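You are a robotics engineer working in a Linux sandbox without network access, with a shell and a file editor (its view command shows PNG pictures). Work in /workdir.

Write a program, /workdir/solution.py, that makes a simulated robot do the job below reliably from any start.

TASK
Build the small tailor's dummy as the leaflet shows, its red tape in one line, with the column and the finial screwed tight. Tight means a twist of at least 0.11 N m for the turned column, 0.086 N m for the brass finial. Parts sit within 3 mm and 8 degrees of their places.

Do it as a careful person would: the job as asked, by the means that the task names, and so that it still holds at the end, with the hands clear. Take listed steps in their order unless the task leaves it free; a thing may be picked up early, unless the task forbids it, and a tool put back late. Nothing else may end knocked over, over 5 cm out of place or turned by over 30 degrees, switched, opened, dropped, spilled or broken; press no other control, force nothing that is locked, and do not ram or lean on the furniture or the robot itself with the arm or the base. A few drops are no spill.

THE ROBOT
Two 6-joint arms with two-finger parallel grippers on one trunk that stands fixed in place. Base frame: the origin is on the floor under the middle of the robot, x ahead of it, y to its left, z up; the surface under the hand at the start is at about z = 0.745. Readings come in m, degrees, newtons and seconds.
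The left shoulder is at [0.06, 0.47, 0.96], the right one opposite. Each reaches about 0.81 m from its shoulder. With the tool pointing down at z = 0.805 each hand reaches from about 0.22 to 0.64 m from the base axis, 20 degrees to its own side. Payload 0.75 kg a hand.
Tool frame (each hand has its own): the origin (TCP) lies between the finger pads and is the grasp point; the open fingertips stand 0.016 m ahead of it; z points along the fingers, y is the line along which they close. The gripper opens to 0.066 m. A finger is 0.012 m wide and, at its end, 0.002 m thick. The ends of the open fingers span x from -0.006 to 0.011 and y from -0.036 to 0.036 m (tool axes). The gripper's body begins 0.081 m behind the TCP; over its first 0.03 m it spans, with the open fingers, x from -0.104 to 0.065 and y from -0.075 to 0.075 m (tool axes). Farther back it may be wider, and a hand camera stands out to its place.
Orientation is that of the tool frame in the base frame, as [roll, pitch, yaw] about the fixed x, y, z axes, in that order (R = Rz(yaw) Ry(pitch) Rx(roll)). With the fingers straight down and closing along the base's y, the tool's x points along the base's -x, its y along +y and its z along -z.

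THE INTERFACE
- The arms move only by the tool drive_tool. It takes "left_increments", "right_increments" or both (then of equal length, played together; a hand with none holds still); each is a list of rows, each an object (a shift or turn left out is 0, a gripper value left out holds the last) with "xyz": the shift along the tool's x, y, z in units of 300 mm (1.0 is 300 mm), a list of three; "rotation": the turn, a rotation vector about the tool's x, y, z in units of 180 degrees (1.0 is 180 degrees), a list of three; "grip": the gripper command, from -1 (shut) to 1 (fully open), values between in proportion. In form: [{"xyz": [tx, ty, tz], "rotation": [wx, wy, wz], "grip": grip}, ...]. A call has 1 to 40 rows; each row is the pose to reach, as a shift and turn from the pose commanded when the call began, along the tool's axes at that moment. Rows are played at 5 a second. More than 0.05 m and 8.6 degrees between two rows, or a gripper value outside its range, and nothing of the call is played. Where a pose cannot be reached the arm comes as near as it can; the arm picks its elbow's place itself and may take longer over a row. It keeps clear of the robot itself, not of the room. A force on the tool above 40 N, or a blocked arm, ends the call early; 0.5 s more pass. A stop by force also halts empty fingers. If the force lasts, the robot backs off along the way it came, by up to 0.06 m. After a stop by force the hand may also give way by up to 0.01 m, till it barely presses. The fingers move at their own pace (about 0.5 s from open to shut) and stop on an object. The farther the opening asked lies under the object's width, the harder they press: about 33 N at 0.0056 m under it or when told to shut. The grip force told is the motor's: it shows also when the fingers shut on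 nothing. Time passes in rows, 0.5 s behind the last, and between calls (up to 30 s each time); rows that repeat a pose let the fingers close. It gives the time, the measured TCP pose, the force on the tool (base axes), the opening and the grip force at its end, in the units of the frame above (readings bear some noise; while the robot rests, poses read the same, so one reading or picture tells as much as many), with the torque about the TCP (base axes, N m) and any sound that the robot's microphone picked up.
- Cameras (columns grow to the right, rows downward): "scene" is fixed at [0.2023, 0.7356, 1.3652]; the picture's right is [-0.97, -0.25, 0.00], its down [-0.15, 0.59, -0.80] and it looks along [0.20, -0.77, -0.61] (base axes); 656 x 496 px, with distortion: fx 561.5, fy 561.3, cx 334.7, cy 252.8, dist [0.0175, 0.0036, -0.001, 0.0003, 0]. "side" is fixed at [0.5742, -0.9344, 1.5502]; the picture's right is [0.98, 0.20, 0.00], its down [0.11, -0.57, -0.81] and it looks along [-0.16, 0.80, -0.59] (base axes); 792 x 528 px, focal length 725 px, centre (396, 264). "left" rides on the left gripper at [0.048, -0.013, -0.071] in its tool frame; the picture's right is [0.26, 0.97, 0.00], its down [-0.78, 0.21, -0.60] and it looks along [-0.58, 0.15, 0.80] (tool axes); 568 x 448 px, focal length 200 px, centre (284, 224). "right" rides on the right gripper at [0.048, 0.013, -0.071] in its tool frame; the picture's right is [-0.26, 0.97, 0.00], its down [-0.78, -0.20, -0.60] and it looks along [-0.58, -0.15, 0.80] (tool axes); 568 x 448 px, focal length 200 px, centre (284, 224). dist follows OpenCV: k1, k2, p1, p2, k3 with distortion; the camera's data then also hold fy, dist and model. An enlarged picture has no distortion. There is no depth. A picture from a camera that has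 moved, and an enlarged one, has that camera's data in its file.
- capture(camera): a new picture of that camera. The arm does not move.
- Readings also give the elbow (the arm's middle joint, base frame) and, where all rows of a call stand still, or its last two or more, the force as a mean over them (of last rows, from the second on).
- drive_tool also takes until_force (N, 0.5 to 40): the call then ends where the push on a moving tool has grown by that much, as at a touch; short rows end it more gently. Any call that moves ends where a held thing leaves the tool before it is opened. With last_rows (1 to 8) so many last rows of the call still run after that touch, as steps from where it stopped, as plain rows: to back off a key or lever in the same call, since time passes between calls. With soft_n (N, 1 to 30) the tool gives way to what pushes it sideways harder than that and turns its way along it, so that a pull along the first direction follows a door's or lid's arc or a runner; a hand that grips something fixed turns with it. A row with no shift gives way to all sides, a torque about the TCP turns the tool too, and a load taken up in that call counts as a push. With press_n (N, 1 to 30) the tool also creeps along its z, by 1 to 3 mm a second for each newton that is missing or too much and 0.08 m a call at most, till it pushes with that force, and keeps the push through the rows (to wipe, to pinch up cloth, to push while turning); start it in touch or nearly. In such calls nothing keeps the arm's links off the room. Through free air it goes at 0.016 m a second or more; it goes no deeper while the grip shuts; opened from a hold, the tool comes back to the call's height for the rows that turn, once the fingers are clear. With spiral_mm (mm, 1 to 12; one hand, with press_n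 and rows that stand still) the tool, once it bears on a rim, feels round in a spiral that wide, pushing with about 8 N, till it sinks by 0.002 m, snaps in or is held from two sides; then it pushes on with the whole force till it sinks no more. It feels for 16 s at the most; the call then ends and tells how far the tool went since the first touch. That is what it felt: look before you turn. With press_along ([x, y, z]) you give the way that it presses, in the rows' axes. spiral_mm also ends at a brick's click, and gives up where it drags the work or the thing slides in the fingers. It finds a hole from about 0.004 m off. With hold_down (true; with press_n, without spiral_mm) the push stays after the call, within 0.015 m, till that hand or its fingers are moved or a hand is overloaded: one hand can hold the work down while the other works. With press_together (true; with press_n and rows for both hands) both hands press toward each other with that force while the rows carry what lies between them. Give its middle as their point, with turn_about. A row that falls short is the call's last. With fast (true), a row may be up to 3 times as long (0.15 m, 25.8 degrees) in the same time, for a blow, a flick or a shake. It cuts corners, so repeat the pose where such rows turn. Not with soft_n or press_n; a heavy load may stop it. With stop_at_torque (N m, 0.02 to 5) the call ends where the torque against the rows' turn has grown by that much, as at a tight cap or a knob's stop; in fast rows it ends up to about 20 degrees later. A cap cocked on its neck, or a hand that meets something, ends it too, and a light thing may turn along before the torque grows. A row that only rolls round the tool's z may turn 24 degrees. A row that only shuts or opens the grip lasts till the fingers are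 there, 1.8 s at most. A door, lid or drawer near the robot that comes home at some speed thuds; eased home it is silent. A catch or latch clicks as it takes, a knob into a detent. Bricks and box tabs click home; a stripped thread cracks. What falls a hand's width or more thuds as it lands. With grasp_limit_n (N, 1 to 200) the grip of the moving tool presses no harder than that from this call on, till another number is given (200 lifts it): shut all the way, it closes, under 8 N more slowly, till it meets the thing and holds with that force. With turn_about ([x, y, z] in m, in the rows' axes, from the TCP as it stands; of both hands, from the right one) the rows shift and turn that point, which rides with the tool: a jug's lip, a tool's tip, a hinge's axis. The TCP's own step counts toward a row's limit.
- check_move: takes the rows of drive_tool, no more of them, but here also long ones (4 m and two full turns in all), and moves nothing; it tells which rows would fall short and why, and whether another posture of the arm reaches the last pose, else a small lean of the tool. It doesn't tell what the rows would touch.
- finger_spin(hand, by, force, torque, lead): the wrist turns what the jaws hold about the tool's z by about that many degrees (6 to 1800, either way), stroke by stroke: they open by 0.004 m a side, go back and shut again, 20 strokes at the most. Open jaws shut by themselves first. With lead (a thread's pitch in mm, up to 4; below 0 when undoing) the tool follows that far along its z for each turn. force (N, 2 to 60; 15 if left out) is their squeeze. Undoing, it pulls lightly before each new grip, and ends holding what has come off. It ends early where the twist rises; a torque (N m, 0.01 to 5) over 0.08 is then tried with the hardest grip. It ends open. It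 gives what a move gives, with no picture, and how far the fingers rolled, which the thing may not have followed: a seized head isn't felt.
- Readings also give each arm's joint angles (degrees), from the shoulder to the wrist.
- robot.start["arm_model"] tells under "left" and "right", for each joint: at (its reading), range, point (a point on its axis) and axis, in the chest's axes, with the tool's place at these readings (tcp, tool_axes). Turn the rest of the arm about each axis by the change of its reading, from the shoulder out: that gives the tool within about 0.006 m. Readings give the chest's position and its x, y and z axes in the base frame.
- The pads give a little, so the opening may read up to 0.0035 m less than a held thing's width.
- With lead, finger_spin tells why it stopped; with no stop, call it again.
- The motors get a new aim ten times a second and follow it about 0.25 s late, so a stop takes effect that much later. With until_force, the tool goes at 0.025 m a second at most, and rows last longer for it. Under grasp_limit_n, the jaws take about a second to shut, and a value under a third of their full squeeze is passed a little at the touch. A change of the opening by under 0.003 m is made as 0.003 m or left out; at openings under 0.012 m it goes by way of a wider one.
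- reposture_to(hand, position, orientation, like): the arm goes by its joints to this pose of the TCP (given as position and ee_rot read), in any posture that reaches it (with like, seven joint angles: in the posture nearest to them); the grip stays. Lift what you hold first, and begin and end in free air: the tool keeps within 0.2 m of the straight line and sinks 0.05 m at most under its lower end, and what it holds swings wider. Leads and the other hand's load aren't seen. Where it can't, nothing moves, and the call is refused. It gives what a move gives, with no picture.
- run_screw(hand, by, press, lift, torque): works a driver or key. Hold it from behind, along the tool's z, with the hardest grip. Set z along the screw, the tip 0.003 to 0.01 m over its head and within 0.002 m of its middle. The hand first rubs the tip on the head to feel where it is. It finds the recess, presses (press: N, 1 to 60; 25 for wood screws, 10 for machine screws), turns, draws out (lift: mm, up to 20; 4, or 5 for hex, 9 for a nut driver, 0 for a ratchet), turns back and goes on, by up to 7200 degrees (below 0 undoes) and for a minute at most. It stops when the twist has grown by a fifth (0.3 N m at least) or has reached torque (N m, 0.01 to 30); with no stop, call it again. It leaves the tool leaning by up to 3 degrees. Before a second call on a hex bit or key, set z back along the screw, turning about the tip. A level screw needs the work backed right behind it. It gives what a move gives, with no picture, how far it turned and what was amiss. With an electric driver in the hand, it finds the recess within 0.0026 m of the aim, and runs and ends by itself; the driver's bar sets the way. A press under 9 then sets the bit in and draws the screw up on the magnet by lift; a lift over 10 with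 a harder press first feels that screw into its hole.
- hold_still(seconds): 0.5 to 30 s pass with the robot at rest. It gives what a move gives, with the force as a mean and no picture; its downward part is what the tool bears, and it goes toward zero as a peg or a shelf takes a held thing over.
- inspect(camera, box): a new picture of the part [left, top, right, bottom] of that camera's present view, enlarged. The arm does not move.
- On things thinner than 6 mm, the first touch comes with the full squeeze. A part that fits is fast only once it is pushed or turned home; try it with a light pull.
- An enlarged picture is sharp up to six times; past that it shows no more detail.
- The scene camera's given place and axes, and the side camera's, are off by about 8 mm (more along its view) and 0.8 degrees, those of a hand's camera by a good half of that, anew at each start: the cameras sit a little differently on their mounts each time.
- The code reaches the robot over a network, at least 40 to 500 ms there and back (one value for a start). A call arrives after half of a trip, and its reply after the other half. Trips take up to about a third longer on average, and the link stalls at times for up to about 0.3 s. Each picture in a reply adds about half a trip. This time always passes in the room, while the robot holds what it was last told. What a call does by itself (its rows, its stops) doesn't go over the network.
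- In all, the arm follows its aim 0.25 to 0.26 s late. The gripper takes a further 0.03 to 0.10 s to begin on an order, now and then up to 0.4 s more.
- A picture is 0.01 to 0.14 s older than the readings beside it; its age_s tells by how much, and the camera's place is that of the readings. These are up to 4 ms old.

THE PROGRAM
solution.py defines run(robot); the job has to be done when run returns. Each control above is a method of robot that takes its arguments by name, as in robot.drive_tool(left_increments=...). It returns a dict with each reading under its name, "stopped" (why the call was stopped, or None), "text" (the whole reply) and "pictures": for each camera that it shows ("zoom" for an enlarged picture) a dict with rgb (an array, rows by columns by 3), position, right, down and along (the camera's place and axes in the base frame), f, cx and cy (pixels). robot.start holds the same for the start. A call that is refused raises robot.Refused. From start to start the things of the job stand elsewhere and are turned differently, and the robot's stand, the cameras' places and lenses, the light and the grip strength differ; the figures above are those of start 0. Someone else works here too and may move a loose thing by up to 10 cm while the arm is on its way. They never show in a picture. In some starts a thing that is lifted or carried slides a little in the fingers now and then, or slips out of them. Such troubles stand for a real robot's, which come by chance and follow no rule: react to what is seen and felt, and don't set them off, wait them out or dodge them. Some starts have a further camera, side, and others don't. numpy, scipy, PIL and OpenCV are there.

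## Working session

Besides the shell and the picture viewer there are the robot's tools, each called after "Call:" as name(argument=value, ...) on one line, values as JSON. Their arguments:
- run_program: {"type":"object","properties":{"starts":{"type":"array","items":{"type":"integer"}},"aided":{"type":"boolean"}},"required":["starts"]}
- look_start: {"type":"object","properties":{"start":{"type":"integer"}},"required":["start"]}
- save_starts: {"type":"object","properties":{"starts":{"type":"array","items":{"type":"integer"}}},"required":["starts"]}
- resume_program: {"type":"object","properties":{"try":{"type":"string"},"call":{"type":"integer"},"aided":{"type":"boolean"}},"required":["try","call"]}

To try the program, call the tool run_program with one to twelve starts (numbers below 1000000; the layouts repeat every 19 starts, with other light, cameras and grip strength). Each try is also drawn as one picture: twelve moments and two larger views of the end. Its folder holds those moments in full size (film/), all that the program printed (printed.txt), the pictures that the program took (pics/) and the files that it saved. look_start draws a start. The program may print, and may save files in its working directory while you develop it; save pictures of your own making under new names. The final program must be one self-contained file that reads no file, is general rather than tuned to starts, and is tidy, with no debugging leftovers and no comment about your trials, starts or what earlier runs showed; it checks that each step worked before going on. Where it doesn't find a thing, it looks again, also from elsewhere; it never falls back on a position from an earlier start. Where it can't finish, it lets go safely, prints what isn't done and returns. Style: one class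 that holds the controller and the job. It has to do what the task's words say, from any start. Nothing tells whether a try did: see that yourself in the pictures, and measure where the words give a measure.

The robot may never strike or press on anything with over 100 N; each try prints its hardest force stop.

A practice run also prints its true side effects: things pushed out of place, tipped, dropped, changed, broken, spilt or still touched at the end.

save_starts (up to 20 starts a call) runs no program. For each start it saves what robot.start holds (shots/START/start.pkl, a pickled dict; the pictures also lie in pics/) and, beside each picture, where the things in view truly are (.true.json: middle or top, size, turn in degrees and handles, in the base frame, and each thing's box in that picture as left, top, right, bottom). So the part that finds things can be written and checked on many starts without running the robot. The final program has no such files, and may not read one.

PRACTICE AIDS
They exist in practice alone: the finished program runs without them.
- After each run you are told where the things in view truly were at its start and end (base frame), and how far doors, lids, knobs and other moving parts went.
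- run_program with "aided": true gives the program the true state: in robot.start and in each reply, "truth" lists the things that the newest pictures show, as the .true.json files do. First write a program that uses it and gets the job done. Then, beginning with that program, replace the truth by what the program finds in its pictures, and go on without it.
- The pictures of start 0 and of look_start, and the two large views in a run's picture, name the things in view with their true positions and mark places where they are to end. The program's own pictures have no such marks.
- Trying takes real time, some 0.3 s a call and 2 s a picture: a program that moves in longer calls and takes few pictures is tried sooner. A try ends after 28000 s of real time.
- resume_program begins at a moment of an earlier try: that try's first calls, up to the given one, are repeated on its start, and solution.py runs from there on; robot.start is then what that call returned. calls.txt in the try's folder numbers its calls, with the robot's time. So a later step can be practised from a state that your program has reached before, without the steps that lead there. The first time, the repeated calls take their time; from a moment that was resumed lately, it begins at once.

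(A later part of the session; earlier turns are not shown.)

```bash
cd /workdir; cat src/c_*.py src/d_*.py
```

```text
# -------------------------------------------------------------------- the robot

BACK_OFF, LIFT = 0.055, 0.03
# How far a part that cannot be grasped is pushed, and how far apart the fingers are for that.
NUDGE, NUDGE_GAP = 0.06, 0.012
TILTS = (0, 15, -15, 30, -30, 42, -42, 54, -54)
FLEX = spread(0.5, 0.1)
TABLE = np.mgrid[0.16:0.8:0.005, -0.53:0.86:0.005, 0:1].reshape(3, -1).T
# Where the hands' cameras are pointed in turn to see the whole table.
SURVEY = [('left', 0.42, 0.18), ('left', 0.55, 0.42), ('left', 0.3, 0.55),
          ('right', 0.36, 0.08), ('right', 0.55, -0.05), ('right', 0.36, -0.3)]
# Where else they are pointed when a part is missing.
OUTSKIRTS = [('left', 0.6, 0.1), ('left', 0.24, 0.2), ('left', 0.3, 0.75), ('left', 0.62, 0.68),
             ('right', 0.6, -0.35), ('right', 0.24, -0.12)]
# How far tightening the finial turns the neck on its tenon.
NECK_PLAY = 3.5 * DEG
# How far the wrist rolls to either side in screwing.
STROKE = 145 * DEG
BUILDER, HELPER = 'left', 'right'


class Trouble(Exception):
    """A step did not work."""


class DummyBuilder:
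    """Knows where everything is, moves the arms and does the job."""

    def __init__(self, robot):
        self.robot, self.reply = robot, robot.start
        pictures = robot.start['pictures']
        self.fixed_cameras = [camera for camera in ('scene', 'side') if camera in pictures]
        self.lens = {camera: picture_lens(p) for camera, p in pictures.items()}
        self.size = {camera: np.array(p['rgb'].shape[1::-1]) for camera, p in pictures.items()}
        self.gains = {camera: white_balance(p) for camera, p in pictures.items()}
        self.cloud = {name: skin(name, 5 * MM)[0] for name in SHAPES}
        self.leaflet = np.mgrid[0.55:0.56, -0.2:0.56:0.01, TABLE_Z:1.02:0.01].reshape(3, -1).T
        self.tape, self.built, self.site, self.taken_from = {}, [], None, None
        self.surveyed, self.last_seen, self.setbacks = False, {}, 0
        self.random = np.random.default_rng(0)

        # Every frame hangs on a parent and has six error states; an arm has nine more.
        frames = [*SIDE, *(camera + ' camera' for camera in pictures), *SHAPES]
        self.slot = {name: np.arange(6 * i, 6 * i + 6) for i, name in enumerate(frames)}
        for i, hand in enumerate(SIDE):
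            self.slot[hand + ' arm'] = 6 * len(frames) + np.arange(9 * i, 9 * i + 9)
        self.state = np.zeros(6 * len(frames) + 18)
        self.covariance = np.zeros((len(self.state),) * 2)
        self.parent, self.offset = {}, {}
        self.joints, self.command, self.extra_lag = {}, {}, {}
        for hand in SIDE:
            self.attach(hand, None, self.tool_reading(hand), FLEX)
            self.loosen(hand + ' arm', np.append(np.array([1.2, 0.6, 0.6, 2.5, 2.5, 2.5]) * DEG,
                                                 [4.5 * MM] * 3))
            self.attach(hand + ' camera', hand,
                        inverse(self.offset[hand]) @ picture_pose(pictures[hand]),
                        spread((4, 4, 7), 0.45))
            self.joints[hand] = solve_arm(hand, self.offset[hand])
            self.command[hand] = None
            self.extra_lag[hand] = np.zeros((2, 6))
        for camera in self.fixed_cameras:
            self.attach(camera + ' camera', None, picture_pose(pictures[camera]),
                        spread((7, 7, 12), 0.7))

    # ---- the filter

    def attach(self, name, parent, offset, deviations):
        """Starts a frame's estimate afresh, at an offset from its parent."""
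        slot = self.slot[name]
        self.parent[name], self.offset[name] = parent, offset
        self.state[slot] = self.covariance[slot] = self.covariance[:, slot] = 0
        self.loosen(name, deviations)

    def hand_over(self, name, parent, deviations):
        self.attach(name, parent, inverse(self.pose(parent)) @ self.pose(name), deviations)

    def loosen(self, name, deviations):
        self.covariance[self.slot[name], self.slot[name]] += deviations ** 2

    def redefine(self, name, change):
        """Moves a frame within its body and keeps what is known about it."""
        slot, axes = self.slot[name], np.kron(np.eye(2), change[:3, :3].T)
        self.offset[name] = self.offset[name] @ from_vector(self.state[slot]) @ change
        self.state[slot] = 0
        self.covariance[slot] = axes @ self.covariance[slot]
        self.covariance[:, slot] = self.covariance[:, slot] @ axes.T

    def forget(self, name):
        """Gives up a part's place, and those of the parts that were built on it."""
        lost = self.built[self.built.index(name):] if name in self.built else []
        self.built = [part for part in self.built if part not in lost]
        self.last_seen[name] = self.pose(name)[:2, 3]
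        for part in [part for part in self.parts() if {name, *lost} & set(self.chain(part))]:
            del self.parent[part]

    def chain(self, name):
        return [] if name is None else [name, *self.chain(self.parent[name])]

    def parts(self):
        return [name for name in SHAPES if name in self.parent]

    def pose(self, name, state=None):
        """The best estimate of a frame in the base frame."""
        if name is None:
            return np.eye(4)
        state = self.state if state is None else state
        pose = self.offset[name] @ from_vector(state[self.slot[name]])
        if name not in SIDE:
            return self.pose(self.parent[name], state) @ pose
        errors, joints = state[self.slot[name + ' arm']], self.joints[name]
        return (shift(*errors[6:]) @ forward(name, joints + errors[:6])
                @ inverse(forward(name, joints)) @ pose)

    def relative(self, observer, name, state=None):
        """A frame's pose from another frame, and how it changes with the states."""
        state = self.state if state is None else state
        frames = set(self.chain(observer)) ^ set(self.chain(name))
        frames |= {hand + ' arm' for hand in frames & set(SIDE)}
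        pose = inverse(self.pose(observer, state)) @ self.pose(name, state)
        jacobian = np.zeros((6, len(state)))
        for index in itertools.chain(*(self.slot[key] for key in frames)):
            nudged = state.copy()
            nudged[index] += 1e-4
            change = inverse(self.pose(observer, nudged) @ pose) @ self.pose(name, nudged)
            jacobian[:, index] = np.append(change[:3, 3], change[[2, 0, 1], [1, 2, 0]]) * 1e4
        return pose, jacobian

    def doubt(self, observer, name):
        """The standard deviations of a frame's pose as seen from another."""
        jacobian = self.relative(observer, name)[1]
        return np.sqrt(np.diag(jacobian @ self.covariance @ jacobian.T))

    def fuse(self, observer, name, fit, floor):
        """Takes in a fitted outline, trusting it no further than the floor's covariance."""
        limit = np.linalg.inv(floor)
        damping = limit @ np.linalg.inv(fit.curvature + limit)
        curvature, slope = damping @ fit.curvature, damping @ fit.slope
        change = np.zeros_like(self.state)
        for _ in range(2):
            pose, jacobian = self.relative(observer, name, self.state + change)
            cross = self.covariance @ jacobian.T
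            gain = cross @ np.linalg.inv(np.eye(6) + curvature @ jacobian @ cross)
            change = -gain @ (curvature @ (between(fit.pose, pose) - jacobian @ change) + slope)
        self.state += change
        self.covariance -= gain @ curvature @ cross.T
        self.covariance = (self.covariance + self.covariance.T) / 2

    def tool_reading(self, hand):
        turn = Rotation.from_euler('xyz', self.reply[hand + '_ee_rot'], degrees=True)
        return frame(turn.as_matrix(), self.reply[hand + '_position'])

    def tool_moved(self, hand, reading):
        """Takes a new reading of a tool; what was known of the arm's flex fades with the way."""
        way, slot = between(self.offset[hand], reading), self.slot[hand]
        kept = math.exp(-np.linalg.norm(way[:3]) / 0.25 - np.linalg.norm(way[3:]) / 0.8)
        self.state[slot] *= kept
        self.covariance[slot] *= kept
        self.covariance[:, slot] *= kept
        self.loosen(hand, FLEX * math.sqrt(1 - kept ** 2))
        self.offset[hand], self.joints[hand] = reading, solve_arm(hand, reading)

    def call(self, control, **arguments):
        """Uses a control that moves or waits, and takes in its readings."""
        try:
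            self.reply = getattr(self.robot, control)(**arguments)
        except self.robot.Refused as refusal:
            raise Trouble(f'{control} was refused: {refusal}') from refusal
        for hand in SIDE:
            self.tool_moved(hand, self.tool_reading(hand))
        return self.reply

    def gap(self, hand):
        return self.reply[hand + '_finger_gap']

    # ---- looking

    def view(self, camera, box=None):
        """A new picture, whole or of a box, with its colours evened out."""
        box = (0, 0, *self.size[camera]) if box is None else box
        picture = self.robot.inspect(camera=camera, box=[int(v) for v in box])['pictures']['zoom']
        if camera in SIDE:
            self.tool_moved(camera, picture_pose(picture) @ inverse(self.offset[camera + ' camera']))
        image = cv2.GaussianBlur(picture['rgb'].astype(np.float32), (0, 0), 0.7) * self.gains[camera]
        return SimpleNamespace(camera=camera, eye=camera + ' camera', image=image,
                               lens=picture_lens(picture), odds=None)

    def close_up(self, camera, points, margin):
        """An enlarged picture of points with a margin round them, or None if out of sight."""
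        local, size = apply(inverse(self.pose(camera + ' camera')), points), self.size[camera]
        pixels = project(self.lens[camera], local)
        seen = (local[:, 2] > 0.02) & np.all((pixels > 0) & (pixels < size), 1)
        if seen.mean() < 0.4:
            return None
        low, high = pixels[seen].min(0), pixels[seen].max(0)
        scale = self.lens[camera][0] / local[seen, 2].mean()
        room = (high - low) * 1.5 + 2 * margin * scale
        span = size * min(max(*room / size, 1 / 6, scale * MM / 6), 1)
        corner = np.clip((low + high - span) / 2, 0, size - span)
        return self.view(camera, (*corner, *(corner + span)))

    def hider(self, eye, name=None):
        """A function that tells which points, in a camera's frame, the robot or other parts hide."""
        camera = self.pose(eye)
        others = {other: inverse(self.pose(other)) @ camera for other in self.parts() if other != name}
        arms = [self.true_arm(hand, self.joints[hand], self.gap(hand)) for hand in SIDE]

        def hidden(points):
            mask = behind_deck(apply(camera, points), camera[:3, 3])
            for _, centres, radii in arms:
                mask |= behind_balls(apply(camera, points), camera[:3, 3], centres, 0.8 * radii)
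            for other, pose in others.items():
                mask |= hidden_by(other, apply(pose, points), pose[:3, 3])
            return mask
        return hidden

    def in_sight(self, camera, name):
        """The share of a part that a camera should see."""
        eye = camera + ' camera'
        points = apply(inverse(self.pose(eye)) @ self.pose(name), self.cloud[name][::3])
        pixels = project(self.lens[camera], points)
        shown = np.all((pixels > 0) & (pixels < self.size[camera]), 1)
        return np.mean(shown & ~self.hider(eye, name)(points))

    def outline_function(self, view, name):
        """Gives for a pose in the camera's frame the edges that should be in sight."""
        if name in SIDE:
            return lambda pose: finger_outline(self.gap(name))
        hidden = self.hider(view.eye, name)
        alike = {other: inverse(self.pose(other)) @ self.pose(view.eye) for other in self.parts()
                 if other != name and SHAPES[name].taped and SHAPES[other].taped}

        def outline_at(pose):
            eye = inverse(pose)[:3, 3]
            outline = part_outline(name, eye, max(7 * np.linalg.norm(eye) / view.lens[0], MM))
            points = apply(pose, outline[:, :3])
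            unseen = hidden(points) | (outline[:, 9] == RED) & (not self.tape_known(name))
            for other, camera in alike.items():
                local = apply(camera, points)
                in_front = hidden_by(other, local, 2 * local - camera[:3, 3])
                unseen |= contains(other, local, -1.5 * MM) | in_front & (outline[:, 10] == UNLIKE)
            return outline[~unseen]
        return outline_at

    def fit(self, view, name, within=None):
        """Fits a part, or a hand's fingers, near where it is expected; None if it isn't there."""
        expected, jacobian = self.relative(view.eye, name)
        centre = np.zeros(3) if name in SIDE else middle(name)
        ray = apply(expected, centre)
        distance, along = np.linalg.norm(ray), unit(ray) @ expected[:3, :3]
        pivot = np.eye(6)
        pivot[:3, 3:] = np.cross(centre, np.eye(3)).T
        floor = np.diag(spread(0.12 + 0.25 * distance / view.lens[0] / MM, 0.8) ** 2)
        floor[:3, :3] += np.outer(along, along) * (0.015 * distance) ** 2
        floor = pivot @ floor @ pivot.T
        covariance = jacobian @ self.covariance @ jacobian.T
        across = np.eye(3) - np.outer(along, along)
        sideways = math.sqrt(np.linalg.eigvalsh(across @ covariance[:3, :3] @ across)[-1])
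        reach = min((within or 3.5 * sideways) * view.lens[0] / ray[2] + 2, 150)
        depths = (0, -0.005, 0.005, -0.01, 0.01, -0.015, 0.015) if name in SIDE else (0,)
        outline_at = self.outline_function(view, name)
        fits = [fit_outline(view, outline_at, shift(z=depth) @ expected, covariance + floor, reach)
                for depth in depths]
        fit = max(filter(None, fits), key=lambda fit: fit.count, default=None)
        if fit is not None:
            miss = between(expected, fit.pose)
            fit.surprise, fit.floor = miss @ np.linalg.solve(covariance + floor, miss), floor
        return fit

    def measure(self, view, name, within=None, share=0.55):
        fit = self.fit(view, name, within)
        if fit is None or fit.count < 22 or fit.share < share or fit.surprise > 30:
            return False
        self.fuse(view.eye, name, fit, fit.floor)
        if name in self.tape:
            self.read_tape(view, name, fit.pose)
        return True

    def tape_known(self, name):
        if name not in self.tape:
            return True
        votes = self.tape[name]
        aside = abs(wrap(np.linspace(0, 2 * math.pi, len(votes), endpoint=False))) > 20 * DEG
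        return votes[0] > votes[aside].max() + 3

    def read_tape(self, view, name, pose):
        """Adds what a picture shows of a part's tape, and turns its frame to agree."""
        known, votes = self.tape_known(name), self.tape[name]
        turns = np.linspace(0, 2 * math.pi, len(votes), endpoint=False)
        votes += tape_votes(view, name, pose, turns, self.hider(view.eye, name))
        nearness = np.exp(-(wrap(turns - turns[:, None]) / 0.15) ** 2)
        best = np.argmax(nearness @ votes)
        if votes[best] < votes[0] + 0.5 or known and nearness[0, best] > 0.01:
            return
        centre = shift(y=SHAPES[name].rings[1:-1, 3].mean())
        self.redefine(name, centre @ frame(rot_z(turns[best])) @ inverse(centre))
        self.loosen(name, spread((0.5, 1, 0), (0, 0, 4)))
        self.tape[name] = np.roll(votes, -best)

    def look(self, name, cameras):
        """Measures a part with each of these cameras; gives those that saw it."""
        saw = []
        for camera in [camera for camera in cameras if self.in_sight(camera, name) > 0.15]:
            margin = 3 * self.doubt(camera + ' camera', name)[:3].max() + 3 * MM
            view = self.close_up(camera, apply(self.pose(name), self.cloud[name]), margin)
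            if view is not None and self.measure(view, name):
                saw.append(camera)
        return saw

    def gauge_camera(self, hand):
        """Looks at a hand's fingers as long as it is unclear where its camera sits."""
        if self.doubt(hand + ' camera', hand)[:3].max() > 0.9 * MM:
            size = self.size[hand]
            self.measure(self.view(hand, (*size / 4, *size * 3 / 4)), hand, share=0.75)

    # ---- moving

    def joints_for(self, hand, tool):
        """The joint readings at which the tool truly has this pose."""
        errors = self.state[self.slot[hand + ' arm']]
        flex = from_vector(self.state[self.slot[hand]])
        return solve_arm(hand, shift(*-errors[6:]) @ tool @ inverse(flex)) - errors[:6]

    def true_arm(self, hand, joints, gap):
        errors = self.state[self.slot[hand + ' arm']]
        tool, centres, radii = arm_spheres(hand, joints + errors[:6], gap)
        return shift(*errors[6:]) @ tool, centres + errors[6:], radii

    def lag(self, hand, joints, direction):
        back, forth = self.extra_lag[hand]
        return (joint_lag(hand, joints, direction)
                + (back * (1 - direction) + forth * (1 + direction)) / 2)

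    def reposture(self, hand, joints):
        """Goes to a posture close by, by the joints; that also makes the command known again."""
        joints = joints - self.lag(hand, joints, 0)
        command = forward(hand, joints)
        angles = Rotation.from_matrix(command[:3, :3]).as_euler('xyz', degrees=True)
        try:
            self.call('reposture_to', hand=hand, position=command[:3, 3].tolist(),
                      orientation=angles.tolist(), like=np.insert(joints / DEG, 2, 0).tolist())
            self.command[hand] = command
        except Trouble:
            if self.command[hand] is None:
                raise

    def play(self, hand, commands, **options):
        """Drives through commanded poses; gives the reason if that was stopped."""
        commands = list(commands)
        while commands:
            rows = []
            for command in commands[:40]:
                way = between(self.command[hand], command) / np.repeat([0.3, math.pi], 3)
                if np.linalg.norm(way[:3]) > 1 or np.linalg.norm(way[3:]) > 0.9:
                    break
                rows.append({'xyz': way[:3].tolist(), 'rotation': way[3:].tolist()})
            reply = self.call('drive_tool', **{hand + '_increments': rows}, **options)
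            stopped = reply['stopped'] or ('out of reach' in reply['text'] and 'out of reach')
            self.command[hand], commands = commands[len(rows) - 1], commands[len(rows):]
            if stopped:
                self.command[hand] = forward(hand, self.joints[hand] - self.lag(hand, self.joints[hand], 0))
                return stopped
        return None

    def follow(self, hand, path, speed, **options):
        """Moves along joint values, smoothly and with sag and friction allowed for."""
        start = self.joints[hand]
        path = np.array([start, *path])
        path = np.concatenate([np.linspace(a, b, 8, endpoint=False) for a, b in zip(path, path[1:])]
                              + [path[-1:]])
        tools = [forward(hand, joints) for joints in path]
        ways = np.array([between(a, b) for a, b in zip(tools, tools[1:])])
        times = np.cumsum([0, *np.maximum(np.linalg.norm(ways[:, :3], axis=1) / speed,
                                          np.linalg.norm(ways[:, 3:], axis=1) / min(5 * speed, 0.55))])
        count = math.ceil(times[-1] * 5) + 2
        pace = np.minimum(np.minimum(np.arange(count), np.arange(count)[::-1]) + 1, 3)
        moments = np.cumsum(pace) / pace.sum() * times[-1]
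        commands, anchor, direction = [], start.copy(), np.zeros(6)
        for joints in np.column_stack([np.interp(moments, times, column) for column in path.T]):
            moving = abs(joints - anchor) > 0.04 * DEG
            direction[moving], anchor[moving] = np.sign(joints - anchor)[moving], joints[moving]
            commands.append(forward(hand, joints - self.lag(hand, joints, direction)))
        stopped = self.play(hand, commands, **options)
        return stopped, direction

    def move_joints(self, hand, path, speed):
        """Follows a path through free air and learns from where the joints come to rest."""
        stopped, direction = self.follow(hand, path, speed)
        if stopped:
            raise Trouble(f'the {hand} arm was stopped: {stopped}')
        miss = np.clip(self.joints[hand] - path[-1], -DEG, DEG)
        for j in np.nonzero(direction)[0]:
            self.extra_lag[hand][int(direction[j] > 0), j] += 0.6 * miss[j]

    def straight_path(self, hand, tool):
        start = self.pose(hand)
        way = between(start, tool)
        count = math.ceil(np.linalg.norm(way[:3]) / 0.015 + np.linalg.norm(way[3:]) / 0.1 + 0.01)
        return [self.joints_for(hand, start @ from_vector(way * (i + 1) / count)) for i in range(count)]

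    def move(self, hand, tool, speed=0.06):
        self.move_joints(hand, self.straight_path(hand, tool), speed)

    def creep(self, hand, *tools, speed=0.012):
        """Moves through poses that something may keep the tool from reaching."""
        path = self.straight_path(hand, tools[0]) + [self.joints_for(hand, tool) for tool in tools[1:]]
        stopped, _ = self.follow(hand, path, speed)
        if stopped:
            raise Trouble(f'the {hand} arm was stopped: {stopped}')

    def settle(self, hand, tool, tolerance=0.7 * MM):
        """Brings the tool to a pose that is close by, as exactly as the joints allow."""
        for _ in range(6):
            if np.linalg.norm((self.pose(hand) - tool)[:3, 3] * [1, 1, 0.7]) < tolerance:
                return
            self.move(hand, tool, 0.03)

    def grip(self, hand, gap, force=200):
        rows = [{'grip': float(np.clip(2 * gap / FULL_GAP - 1, -1, 1))}] * 3
        self.call('drive_tool', **{hand + '_increments': rows}, grasp_limit_n=force)
```

```bash
cd /workdir; cat src/e_*.py
```

```text
    # ---- keeping clear

    def carrier(self, name):
        """The hand that a part moves with, if any."""
        root = self.chain(name)[-1]
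        return root if root in SIDE else None

    def surroundings(self, hand, ignore=(), extra=()):
        """What a hand has to keep clear of, and the points of what it carries."""
        clouds, load = [self.leaflet, *extra], [np.zeros((0, 3))]
        for name in self.parts():
            points = apply(self.pose(name), self.cloud[name])
            if name in ignore:
                continue
            if self.carrier(name) == hand:
                load.append(apply(inverse(self.pose(hand)), points[::4]))
            else:
                clouds.append(points)
        other = OTHER[hand]
        return SimpleNamespace(tree=cKDTree(np.vstack(clouds)), load=np.vstack(load),
                               other=self.true_arm(other, self.joints[other], self.gap(other))[1:])

    def clearance(self, hand, joints, gap, around, other_arm=True):
        """The least distance of an arm and its load from the things around."""
        tool, centres, radii = self.true_arm(hand, joints, gap)
        body = radii > 0.02
        least = (centres[body, 2] - radii[body]).min() - TABLE_Z
        least = min(least, (robot_distance(hand, centres) - radii)[:-ARM_BALLS].min())
        centres = np.vstack([centres, apply(tool, around.load)])
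        radii = np.append(radii, np.zeros(len(around.load)))
        least = min(least, (around.tree.query(centres, distance_upper_bound=0.1)[0] - radii).min())
        if other_arm:
            apart = np.linalg.norm(centres[:, None] - around.other[0], axis=2)
            least = min(least, (apart - radii[:, None] - around.other[1]).min() - 0.015)
        return least

    def raised(self, hand, joints, height, radius):
        """The posture lifted to a height, and drawn in to a radius or as far as reach demands."""
        tool = forward(hand, joints)
        tool[2, 3] = max(tool[2, 3], height)
        outward = unit(np.append(tool[:2, 3] - SHOULDER[hand][:2], 0))
        tool[:3, 3] -= outward * max(outward @ (tool[:3, 3] - SHOULDER[hand]) - radius, 0)
        for _ in range(30):
            raised = solve_arm(hand, tool)
            if abs(raised - joints)[3] > math.pi / 2:
                raised[3:] = joints[3:]
            if in_range(raised):
                return raised
            tool[:3, 3] -= outward * 0.01
        return None

    def route(self, hand, goal):
        """A low but clear path to a posture, or None."""
        around, gap, start = self.surroundings(hand), self.gap(hand), self.joints[hand]
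        ends = [self.clearance(hand, joints, gap, around) for joints in (start, goal)]
        floor = min(forward(hand, joints)[2, 3] for joints in (start, goal)) - 5 * MM

        def clear(a, b):
            for joints in np.linspace(a, b, int(abs(b - a)[:5].max() / 0.04 + abs(b - a)[5] / 0.2) + 2):
                need = min(margin, *(end - 2 * MM + 0.03 * abs(joints - posture).max()
                                   for end, posture in zip(ends, (start, goal))))
                if self.clearance(hand, joints, gap, around) < need or forward(hand, joints)[2, 3] < floor:
                    return False
            return True

        heights = np.roll(np.arange(0.81, 1.21, 0.03), 0 if len(around.load) else -2)
        for margin, radius, height in itertools.product((0.02, 0.008), (1, 0.36, 0.26), heights):
            path = [self.raised(hand, joints, height, radius) for joints in (start, goal)] + [goal]
            if all(joints is not None for joints in path) and all(map(clear, [start, *path], path)):
                return path
        return None

    def travel(self, hand, goal):
        """Goes to a posture by a clear path."""
        if not in_range(goal):
            raise Trouble(f'the {hand} arm cannot reach where it should')
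        start = self.joints[hand].copy()
        if abs(start[4]) < WRIST_BEND / 2:
            start[3:] = goal[3], math.copysign(WRIST_BEND, goal[4]), start[5] + start[3] - goal[3]
        self.reposture(hand, start)
        path = self.route(hand, goal)
        if path is None:
            raise Trouble(f'no clear way for the {hand} arm')
        self.move_joints(hand, path, 0.14)

    def go(self, hand, tool):
        self.travel(hand, self.joints_for(hand, tool))

    def park(self, hand):
        goal = solve_arm(hand, frame(DOWN, SHOULDER[hand] + [0.27, 0.02 * SIDE[hand], 0.02]))
        if abs(goal - self.joints[hand]).max() > 0.1:
            self.travel(hand, goal)

    def watch(self, hand, points, distance=0.22, slope=36 * DEG, way=None):
        """Points a hand's camera at some points, if possible along a heading; tells if it could."""
        points, around = np.array(points), self.surroundings(hand)
        target = points.mean(0)
        turns = np.linspace(-1.6, 1.6, 9) if way is None else np.linspace(-0.8, 0.8, 5)
        way = heading(target - SHOULDER[hand]) if way is None else way
        options = itertools.product(turns, (0, 0.25, 0.5), (0, 0.25, -0.2, -0.4), (0.15, 0.55, 0.9))
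        for turn, farther, steeper, aside in sorted(options, key=lambda o: np.abs(o) @ [1, 1.5, 2, 0.6]):
            sight = rot_z(way + turn) @ rot_y(slope + steeper)
            eye = target - sight[:, 0] * distance * (1 + farther)
            axes = sight @ rot_y(-math.pi / 2) @ DOWN @ rot_x(0.14 * SIDE[hand]) @ rot_y(aside)
            tool = frame(axes, eye - axes @ self.offset[hand + ' camera'][:3, 3])
            joints = self.joints_for(hand, tool)
            if (in_range(joints) and apply(tool, [0, 0, -WRIST_TO_TCP])[0] > 0
                    and not behind_balls(points, eye, *around.other).any()
                    and self.clearance(hand, joints, FULL_GAP, around) > 0.03
                    and self.route(hand, joints) is not None):
                self.travel(hand, joints)
                self.grip(hand, FULL_GAP)
                return True
        return False

    # ---- finding the parts

    def missing(self):
        return [name for name in SHAPES if name not in self.parent]

    def loose_parts(self):
        return [name for name in self.parts() if name not in self.built and not self.carrier(name)]

    def open_ground(self):
        """The places where a missing part may be; one that has fallen may lie on the foot."""
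        places = TABLE.copy()
        for name in [name for name in self.parts() if self.parent[name] is None]:
            centre, radius = apply(self.pose(name), middle(name)), SHAPES[name].rings[:, 2].max()
            apart = np.linalg.norm(places[:, :2] - centre[:2], axis=1)
            if name == 'foot' and self.surveyed:
                places[:, 2] = np.interp(apart, [0.017, radius, radius + 0.01], [0.022, 0.01, 0])
                radius = 0.02
            places = places[apart > radius + 5 * MM]
        return places

    def find(self, view, name, angles):
        """Searches a whole picture for a part, on the ground or on the dummy."""
        candidates = sightings(view, self.pose(view.eye), name, angles,
                               self.open_ground(), self.hider(view.eye))
        if self.built and name == ORDER[len(self.built)]:
            candidates += [[self.seat(name) @ shift(z=height)] for height in (0, self.headroom(name))]
        for poses in candidates:
            points = np.vstack([apply(pose, self.cloud[name]) for pose in poses])
            close = self.close_up(view.camera, points, 8 * MM)
            if close is not None and self.recognise(close, name, poses):
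                self.look(name, [camera for camera in self.fixed_cameras if camera != view.camera])
                return

    def recognise(self, view, name, poses):
        """Takes a part into the filter if a close look shows it near one of some poses."""
        def match(pose):
            raised = pose[2, 3] > laid(name, pose[:3, :3])[2, 3] + 3 * MM
            self.attach(name, None, pose, spread(4, 8) if raised else on_table(pose, 25, 8))
            fit = self.fit(view, name, 6 * MM) if self.in_sight(view.camera, name) > 0.7 else None
            return 0 if fit is None else fit.count * fit.share

        oval = SHAPES[name].tenon is not None
        if SHAPES[name].taped:
            self.tape[name] = np.zeros(2 if oval else 72)
        if oval:
            poses = poses + [pose @ frame(rot_z(math.pi)) for pose in poses]
        if match(max(poses, key=match)) and self.measure(view, name, 6 * MM, share=0.65):
            return True
        del self.parent[name]
        return False

    def search(self, cameras):
        """Looks for the missing parts; at first the column lies and the others stand."""
        for camera in cameras:
            view = self.view(camera) if self.missing() else None
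            for name in sorted(self.missing(), key=extent, reverse=True):
                usual = FALLEN[name] if name == 'column' else [0]
                self.find(view, name, [0, *FALLEN[name]] if self.surveyed else usual)

    def survey(self):
        """Gauges the hands and their cameras, and finds the parts and the leaflet."""
        stands = np.array([frame(rot_z(turn), (x, y, TABLE_Z)) for x, y, turn in itertools.product(
            np.arange(0.5, 0.72, 0.005), np.arange(-0.1, 0.45, 0.01), np.arange(-0.3, 0.31, 0.04))])
        votes = np.zeros(len(stands))
        for hand in SIDE:
            self.reposture(hand, self.joints[hand])
            for gap in (0.02, FULL_GAP):
                self.grip(hand, gap)
                self.gauge_camera(hand)
        self.search(self.fixed_cameras)
        for hand, x, y in SURVEY:
            self.park(OTHER[hand])
            self.watch(hand, [(x, y, TABLE_Z)], 0.32, 60 * DEG)
            self.gauge_camera(hand)
            nearest = sorted(self.parts(), key=lambda name: math.dist(self.pose(name)[:2, 3], (x, y)))
            for name in nearest[:4]:
                self.look(name, [hand])
            self.search([hand, *self.fixed_cameras])
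            for camera in (hand, 'scene'):
                view = self.view(camera)
                votes += leaflet_votes(view, self.pose(view.eye), stands)
        self.leaflet, self.surveyed = apply(stands[np.argmax(votes)], BOARD), True

    def keep_track(self):
        """Checks that the loose parts are where they were, and finds those that are not."""
        view = self.view('scene')
        for name in self.loose_parts():
            if (self.in_sight('scene', name) > 0.9
                    and likeness(view, self.pose(view.eye), name, self.pose(name), np.zeros((1, 3))) < 0.2
                    and not self.look(name, self.fixed_cameras)):
                self.forget(name)
        self.search([*self.fixed_cameras, *SIDE])

    def hunt(self, name):
        """Looks for a missing part where it last was, on the dummy, and all over the table."""
        stops = []
        if name in self.last_seen:
            stops += [(hand, (*self.last_seen[name], TABLE_Z)) for hand in SIDE]
        if self.built and name == ORDER[len(self.built)]:
            stops += [(hand, apply(self.seat(name), middle(name))) for hand in SIDE]
        stops += [(hand, (x, y, TABLE_Z)) for hand, x, y in SURVEY + OUTSKIRTS]
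        for (distance, slope), (hand, point) in itertools.product([(0.3, 60), (0.24, 42)], stops):
            if name in self.parts():
                return
            self.park(OTHER[hand])
            way = heading(point - SHOULDER[hand]) + self.random.uniform(-0.8, 0.8)
            if self.watch(hand, [point], distance, slope * DEG, way):
                self.search([hand, *self.fixed_cameras])
        if name in self.missing():
            raise Trouble(f'the {name} is nowhere to be seen')

    def look_for_tape(self, name):
        """Looks at a part from more sides until it is clear where its tape is."""
        start = heading(self.pose(name)[:, 1])
        turns = (0, 2.1, -2.1, 1, -1, math.pi) if SHAPES[name].tenon is None else (0, math.pi)
        for turn, hand in itertools.product(turns, SIDE):
            if self.tape_known(name):
                return
            self.park(OTHER[hand])
            if self.watch(hand, [apply(self.pose(name), middle(name))], 0.2, way=start + turn):
                self.look(name, [hand, *self.fixed_cameras])
```

```bash
cd /workdir; cat src/f_*.py src/g_*.py
```

```text
    # ---- planning

    def whim(self, count=None):
        """Noise for the planner's ratings, so that what has gone wrong is tried another way."""
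        return self.random.normal(0, 0.15 * min(self.setbacks, 4), count)

    def ease(self, hand, tool, gap, around):
        """How well a hand can go straight in to a pose: None if not at all, else up to 1."""
        postures = []
        for pose in (tool, tool @ shift(z=-BACK_OFF), shift(z=LIFT) @ tool):
            postures.append(self.joints_for(hand, pose))
            if not in_range(postures[-1]):
                return None
        postures = np.array(postures)
        room = min(self.clearance(hand, joints, gap, around, other_arm=False) for joints in postures)
        slack = np.minimum(postures - JOINT_RANGE[0], JOINT_RANGE[1] - postures).min()
        bend = abs(postures[:, 4]).min() - WRIST_BEND
        if room < 3 * MM or min(slack, bend) < 0.03 or np.ptp(postures, axis=0).max() > 0.6:
            return None
        return min(room / 0.02, slack / 0.25, bend / 0.2, 1) - 0.08 * abs(postures[0, [3, 5]]).sum()

    def good_grasps(self, name, around, hands=SIDE, tilts=TILTS):
        """The grasps of a part that these hands can make, the best first."""
        pose, good = self.pose(name), []
        for hand in hands:
            for grasp in grasps(name, pose, tilts):
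                ease = self.ease(hand, pose @ grasp.tool, grasp.opening, around)
                if ease is not None:
                    crosswise = grasp.width > (HOLDS[name][2] if upright(pose) else 20) * MM + MM
                    grasp.hand = hand
                    grasp.rating = ease - abs(grasp.tilt) / 50 - 0.3 * crosswise + self.whim()
                    good.append(grasp)
        return sorted(good, key=lambda grasp: -grasp.rating)

    def seat(self, name):
        """Where a part belongs; the dummy faces the robot, one shoulder toward the helping arm."""
        if name == 'foot':
            return frame(position=[*self.site, TABLE_Z])
        base, height = SEATS[name]
        below = self.pose(base) if base in self.built else self.seat(base)
        yaw = heading(below[:, 0] if SHAPES[base].taped else SHOULDER[HELPER] - below[:3, 3])
        return frame(rot_z(yaw), apply(below, [0, 0, height * MM]))

    def in_its_turn(self, name):
        """The surroundings as they will be when a part's turn has come."""
        before = ORDER[:ORDER.index(name)]
        dummy = [apply(self.seat(part), self.cloud[part]) for part in before]
        return self.surroundings(BUILDER, ignore=[*before, name], extra=dummy)

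    @staticmethod
    def set_downs(hand, tool, pose, place):
        """A held part's pose on the table, moved to a place and turned in ways that suit a hand."""
        pose = shift(z=place[2] - TABLE_Z) @ pose
        axes = (pose @ tool)[:3, :3]
        pointing = axes[:, 2] if axes[2, 2] > -0.98 else -axes[:, 0]
        outward = heading(place - SHOULDER[hand]) - heading(pointing if pose[2, 2] > 0.7 else -pose[:, 2])
        return [frame(rot_z(outward + turn), [*place[:2], 0]) @ pose
                for turn in (0, 0.45, -0.45, 0.9, -0.9, 1.5, -1.5, 2.2, -2.2)]

    def plan_fit(self, name):
        """A grasp with which a hand can take a part to its seat, and its turn there; or None."""
        if not upright(self.pose(name)) or not self.tape_known(name):
            return None
        around, seat, plans = self.in_its_turn(name), self.seat(name), []
        choice = ([BUILDER], [0]) if name in THREADS else (SIDE, TILTS[:-2])
        for grasp in self.good_grasps(name, around, *choice):
            if plans and grasp.rating < max(plan[0] for plan in plans) - 1:
                break
            turns = self.set_downs(grasp.hand, grasp.tool, shift(z=TABLE_Z), seat[:3, 3])
            for pose in [seat] if SHAPES[name].taped else turns:
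                ease = self.ease(grasp.hand, pose @ grasp.tool, grasp.opening, around)
                if ease is not None:
                    stroke = self.joints_for(grasp.hand, pose @ grasp.tool)[5] * (name in THREADS)
                    plans.append((grasp.rating + ease + 0.25 * stroke, grasp, inverse(seat) @ pose))
        return max(plans, key=lambda plan: plan[0])[1:] if plans else None

    def lane_distance(self, points, site):
        """How far points are from the foot on its way to a site."""
        start = self.pose('foot')[:2, 3]
        lane = np.linspace(start, site, 30)
        return cKDTree(lane).query(points[:, :2])[0] - SHAPES['foot'].radius

    def in_the_lane(self, site):
        return [name for name in self.loose_parts() if name != 'foot' and self.lane_distance(
            apply(self.pose(name), self.cloud[name][::3]), site).min() < 0.012]

    def free_spots(self, name, radius):
        """Places on the table with room for a part, the roomiest and handiest first."""
        spots = np.mgrid[0.26:0.53:0.02, -0.3:0.61:0.02, TABLE_Z:1].reshape(3, -1).T
        around = self.surroundings(BUILDER, ignore=[name]).tree.data
        room = cKDTree(around[around[:, 2] < TABLE_Z + 0.11, :2]).query(spots[:, :2])[0]
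        room = np.minimum(room, self.lane_distance(spots, self.site)) - radius
        reach = np.linalg.norm((spots - SHOULDER[BUILDER])[:, :2], axis=1)
        cost = (np.maximum(abs(reach - 0.41) - 0.09, 0) + 2 * np.maximum(0.04 - room, 0)
                + 0.15 * np.linalg.norm(spots - self.pose(name)[:3, 3], axis=1)
                + 0.03 * self.whim(len(spots)))
        chosen = []
        for i in np.argsort(cost):
            if room[i] > 0.016 and reach[i] > 0.27 and all(math.dist(spots[i], s) > 0.025 for s in chosen):
                chosen.append(spots[i])
        return chosen

    def is_easy(self, hand, pose, grasp, around):
        return (self.ease(hand, pose @ grasp.tool, grasp.opening, around) or 0) > 0.1

    def plan_relay(self, name):
        """A grasp and a place that make a part handy, or are a step toward that; or None."""
        def standing(tool):
            return laid(name, np.eye(3))

        def tipped(tool):
            return laid(name, swung(np.eye(3), tool, safe_lean(name)))

        def on_its_side(tool):
            return laid(name, swung(pose[:3, :3], tool, 90 * DEG))

        def as_it_is(tool):
            return laid(name, pose[:3, :3])

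        def handy(spot):
            return any(self.is_easy(BUILDER, shift(*spot), grasp, later)
                       for grasp in grasps(name, shift(*spot), [0]))

        def nearer(spot):
            builder = SHOULDER[BUILDER][:2]
            return math.dist(spot[:2], builder) < math.dist(pose[:2, 3], builder) - 0.05

        def can_be_stood_up(place):
            return any(self.is_easy(hand, place, grasp, around) for grasp in raisers for hand in SIDE)

        def any_will_do(_):
            return True

        pose, options = self.pose(name), {}
        around, later = self.surroundings(BUILDER, ignore=[name]), self.in_its_turn(name)
        for grasp in self.good_grasps(name, around):
            options.setdefault((grasp.hand, *np.round(grasp.tool[2, :3], 1)), grasp)
        raisers = [grasp for grasp in grasps(name, pose, TILTS)
                   if grasp.tool[2, 2] < -0.15 and clears_table(tipped(grasp.tool) @ grasp.tool)]
        aims = [(standing, spot_test, any_will_do) for spot_test in (handy, nearer, any_will_do)]
        if upside_down(pose):
            aims = [(on_its_side, any_will_do, any_will_do), (as_it_is, nearer, any_will_do)]
        elif not upright(pose):
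            aims += [(tipped, any_will_do, any_will_do), (as_it_is, any_will_do, can_be_stood_up),
                     (as_it_is, nearer, any_will_do)]
        for attitude, spot_test, place_test in aims:
            holds = [grasp for grasp in options.values() if clears_table(attitude(grasp.tool) @ grasp.tool)]
            spots = self.free_spots(name, SHAPES[name].radius if attitude is standing else extent(name))
            for spot in filter(spot_test, spots if holds else []):
                for grasp in holds:
                    for place in self.set_downs(grasp.hand, grasp.tool, attitude(grasp.tool), spot):
                        if self.is_easy(grasp.hand, place, grasp, around) and place_test(place):
                            return grasp, place
        return None

    def plan_nudge(self, name):
        """A hand, its pose behind a part, and a way to push that toward open ground; or None."""
        centre = apply(self.pose(name), middle(name))
        offsets = apply(self.pose(name), self.cloud[name]) - centre
        around, others = self.surroundings(BUILDER), self.surroundings(BUILDER, ignore=[name])
        goal = [*self.free_spots(name, 0.05), *self.free_spots(name, 0), (0.4, 0.2, 0)][0]
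        for along in sorted(circle(16), key=lambda along: along @ unit(centre - goal) + self.whim())[:10]:
            ahead = centre + offsets + along * np.array([0.02, 0.04, NUDGE])[:, None, None]
            if others.tree.query(ahead)[0].min() < 3 * MM or ahead[..., 0].min() < DECK_EDGE[0]:
                continue
            for behind, tilt, yaw, hand in itertools.product((0.015, 0.035), TILTS, range(8), SIDE):
                tip = centre + along * ((offsets @ along).min() - behind)
                axes = rot_z(heading(along) + yaw * math.pi / 4) @ rot_y(tilt * DEG) @ DOWN
                tool = frame(axes, [*tip[:2], TABLE_Z + 0.006]) @ shift(z=-TIP)
                way = along * (behind + NUDGE)
                if self.ease(hand, tool, NUDGE_GAP, around) is not None and self.can_sweep(
                        hand, tool, way, NUDGE_GAP, others):
                    return hand, tool, way
        return None

    def can_sweep(self, hand, tool, way, gap, around):
        """Whether a hand can carry a pose along a level way."""
        tools = [shift(*way * part) @ tool for part in np.linspace(0, 1, 5)]
        return (np.ptp([self.joints_for(hand, tool) for tool in tools], axis=0).max() < 1.2
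                and all(self.ease(hand, tool, gap, around) is not None for tool in tools))

    @staticmethod
    def suits(site, margin):
        """Whether the builder reaches over a dummy at this site, and the helper up to it."""
        return (site[0] > 0.25 + margin and math.dist(site, SHOULDER[BUILDER][:2]) < 0.47 - margin
                and math.dist(site, SHOULDER[HELPER][:2]) < 0.765 - margin)

    def choose_site(self):
        here = self.pose('foot')[:2, 3]
        if self.suits(here, 0):
            return here
        sites = [site for site in np.mgrid[0.2:0.5:0.01, 0:0.3:0.01].reshape(2, -1).T if self.suits(site, 0.02)]
        return min(sites, key=lambda site: math.dist(site, here) + 0.15 * len(self.in_the_lane(site)))

    def plan_slide(self):
        """A grasp of the foot's stud and how far it can slide the foot toward its site; or None."""
        pose, around = self.pose('foot'), self.surroundings(BUILDER, ignore=['foot'])
        along = np.append(unit(self.site - pose[:2, 3]), 0)

        def rating(grasp):
            """The jaws should close along the way, and the arm's soft first joint bear little."""
            lever = np.cross(pose[:3, 3] - SHOULDER[grasp.hand], along)[2]
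            return grasp.rating + 0.6 * abs(along @ (pose @ grasp.tool)[:3, 1]) - 2.5 * abs(lever)

        choice = sorted(self.good_grasps('foot', around), key=rating, reverse=True)
        for share, grasp in itertools.product((1, 0.6, 0.3), choice):
            way = np.append(self.site - pose[:2, 3], 0) * share
            if self.can_sweep(grasp.hand, pose @ grasp.tool, way, grasp.opening, around):
                return grasp, way
        return None

    # ---- handling parts

    def tool_for(self, name, pose):
        """The tool pose that gives a held part this pose."""
        return pose @ inverse(self.pose(name)) @ self.pose(self.parent[name])

    def confirm(self, name, cameras):
        """Measures a resting part; one that is no longer there has to be found anew."""
        for slack in (1, 5):
            self.loosen(name, on_table(self.pose(name), slack, slack))
            if self.look(name, cameras):
                return
        self.forget(name)
        raise Trouble(f'the {name} is not where it was')

    def check_hold(self, hand, name, cameras):
        """Measures a held part, which may have slid in the fingers; tells if it was seen."""
        if self.gap(hand) < 2 * MM:
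            raise Trouble(f'the {name} has slipped out of the fingers')
        witnesses = []
        for slack, enough in ((1, 2), (3, 1), (6, 1)):
            self.loosen(name, spread(slack, 2 * slack))
            witnesses += self.look(name, cameras)
            if len(witnesses) >= enough:
                return True
        return False

    def take_hold(self, name, grasp):
        hand = grasp.hand
        self.park(OTHER[hand])
        self.grip(hand, grasp.opening)
        self.go(hand, self.pose(name) @ grasp.tool @ shift(z=-BACK_OFF))
        self.confirm(name, [hand, *self.fixed_cameras])
        self.move(hand, self.pose(name) @ grasp.tool @ shift(z=-0.02))
        self.confirm(name, [hand, *self.fixed_cameras])
        self.settle(hand, self.pose(name) @ grasp.tool, MM)
        self.grip(hand, 0)
        if not -5 * MM < self.gap(hand) - grasp.width < 3 * MM:
            raise Trouble(f'the fingers did not close on the {name} as they should')
        self.hand_over(name, hand, spread(0.7, 1.5))
        self.taken_from = None

    def pick(self, name, grasp):
        self.take_hold(name, grasp)
        self.taken_from = self.pose(name)
        self.move(grasp.hand, shift(z=LIFT) @ self.pose(grasp.hand), 0.04)
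        self.check_hold(grasp.hand, name, [grasp.hand, *self.fixed_cameras])

    def let_go(self, hand):
        """Opens the fingers and draws them back."""
        self.grip(hand, self.gap(hand) + 0.018)
        self.move(hand, self.pose(hand) @ shift(z=-BACK_OFF))

    def put(self, hand, name, place):
        self.go(hand, self.tool_for(name, shift(z=LIFT) @ place))
        self.check_hold(hand, name, [hand, *self.fixed_cameras])
        self.move(hand, self.tool_for(name, shift(z=0.006) @ place))
        self.creep(hand, self.tool_for(name, shift(z=-0.001) @ place))
        slack = 1.5 if lean(place) < 3 * DEG else 5
        if lean(place) < 45 * DEG:
            place = frame(rot_z(heading(place[:, 0])), [*place[:2, 3], TABLE_Z])
        self.attach(name, None, place, on_table(place, slack, slack))
        self.let_go(hand)
        self.confirm(name, [hand, *self.fixed_cameras])

    def relay(self, name):
        """Moves a part to a better place on the table; tells if there was a way."""
        plan = self.plan_relay(name)
        if plan is not None:
            grasp, place = plan
            self.pick(name, grasp)
            self.put(grasp.hand, name, place)
        return plan is not None

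    def nudge(self, name):
        """Pushes a part that cannot be grasped toward open ground; tells if there was a way."""
        plan = self.plan_nudge(name)
        if plan is not None:
            hand, tool, way = plan
            self.park(OTHER[hand])
            self.grip(hand, NUDGE_GAP)
            self.go(hand, tool @ shift(z=-BACK_OFF))
            self.confirm(name, [hand, *self.fixed_cameras])
            self.move(hand, tool)
            self.settle(hand, tool, 1.5 * MM)
            self.attach(name, None, shift(*NUDGE * unit(way)) @ self.pose(name), spread(0, 0))
            self.forget(name)
            self.creep(hand, shift(*way) @ tool, speed=0.025)
            self.move(hand, self.pose(hand) @ shift(z=-BACK_OFF))
            self.park(hand)
        return plan is not None

    def prepare(self, name):
        """Gets a part to where it can be fitted from; gives the plan for that, or None."""
        for _ in range(8):
            self.hunt(name)
            self.look_for_tape(name)
            plan = self.plan_fit(name)
            if plan is not None or not (self.relay(name) or self.nudge(name)):
                return plan
            self.keep_track()
        return None

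    def place_foot(self):
        """Slides the foot, which is too heavy to lift, to where both arms can work on the dummy."""
        self.built = []
        self.hunt('foot')
        self.site = self.choose_site()
        for _ in range(12):
            if self.suits(self.pose('foot')[:2, 3], 0):
                self.built = ['foot']
                return
            obstacles = self.in_the_lane(self.site)
            if obstacles:
                if not any(map(self.relay, obstacles)) and not any(map(self.nudge, obstacles)):
                    break
            else:
                plan = self.plan_slide()
                if plan is None:
                    break
                self.slide_foot(*plan)
            self.keep_track()
            self.hunt('foot')
        raise Trouble('the foot cannot be brought within reach of both arms')

    def slide_foot(self, grasp, way):
        """Drags the foot by its stud, as far as the arm manages, and sees where it has got to."""
        hand = grasp.hand
        self.take_hold('foot', grasp)
        with contextlib.suppress(Trouble):
            self.creep(hand, shift(*way + 0.008 * unit(way) + [0, 0, MM]) @ self.pose(hand), speed=0.025)
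        self.creep(hand, self.pose(hand))
        pose = frame(position=[*self.pose('foot')[:2, 3], TABLE_Z])
        self.attach('foot', None, pose, on_table(pose, 6, 1))
        self.let_go(hand)
        self.confirm('foot', [hand, *self.fixed_cameras])
```

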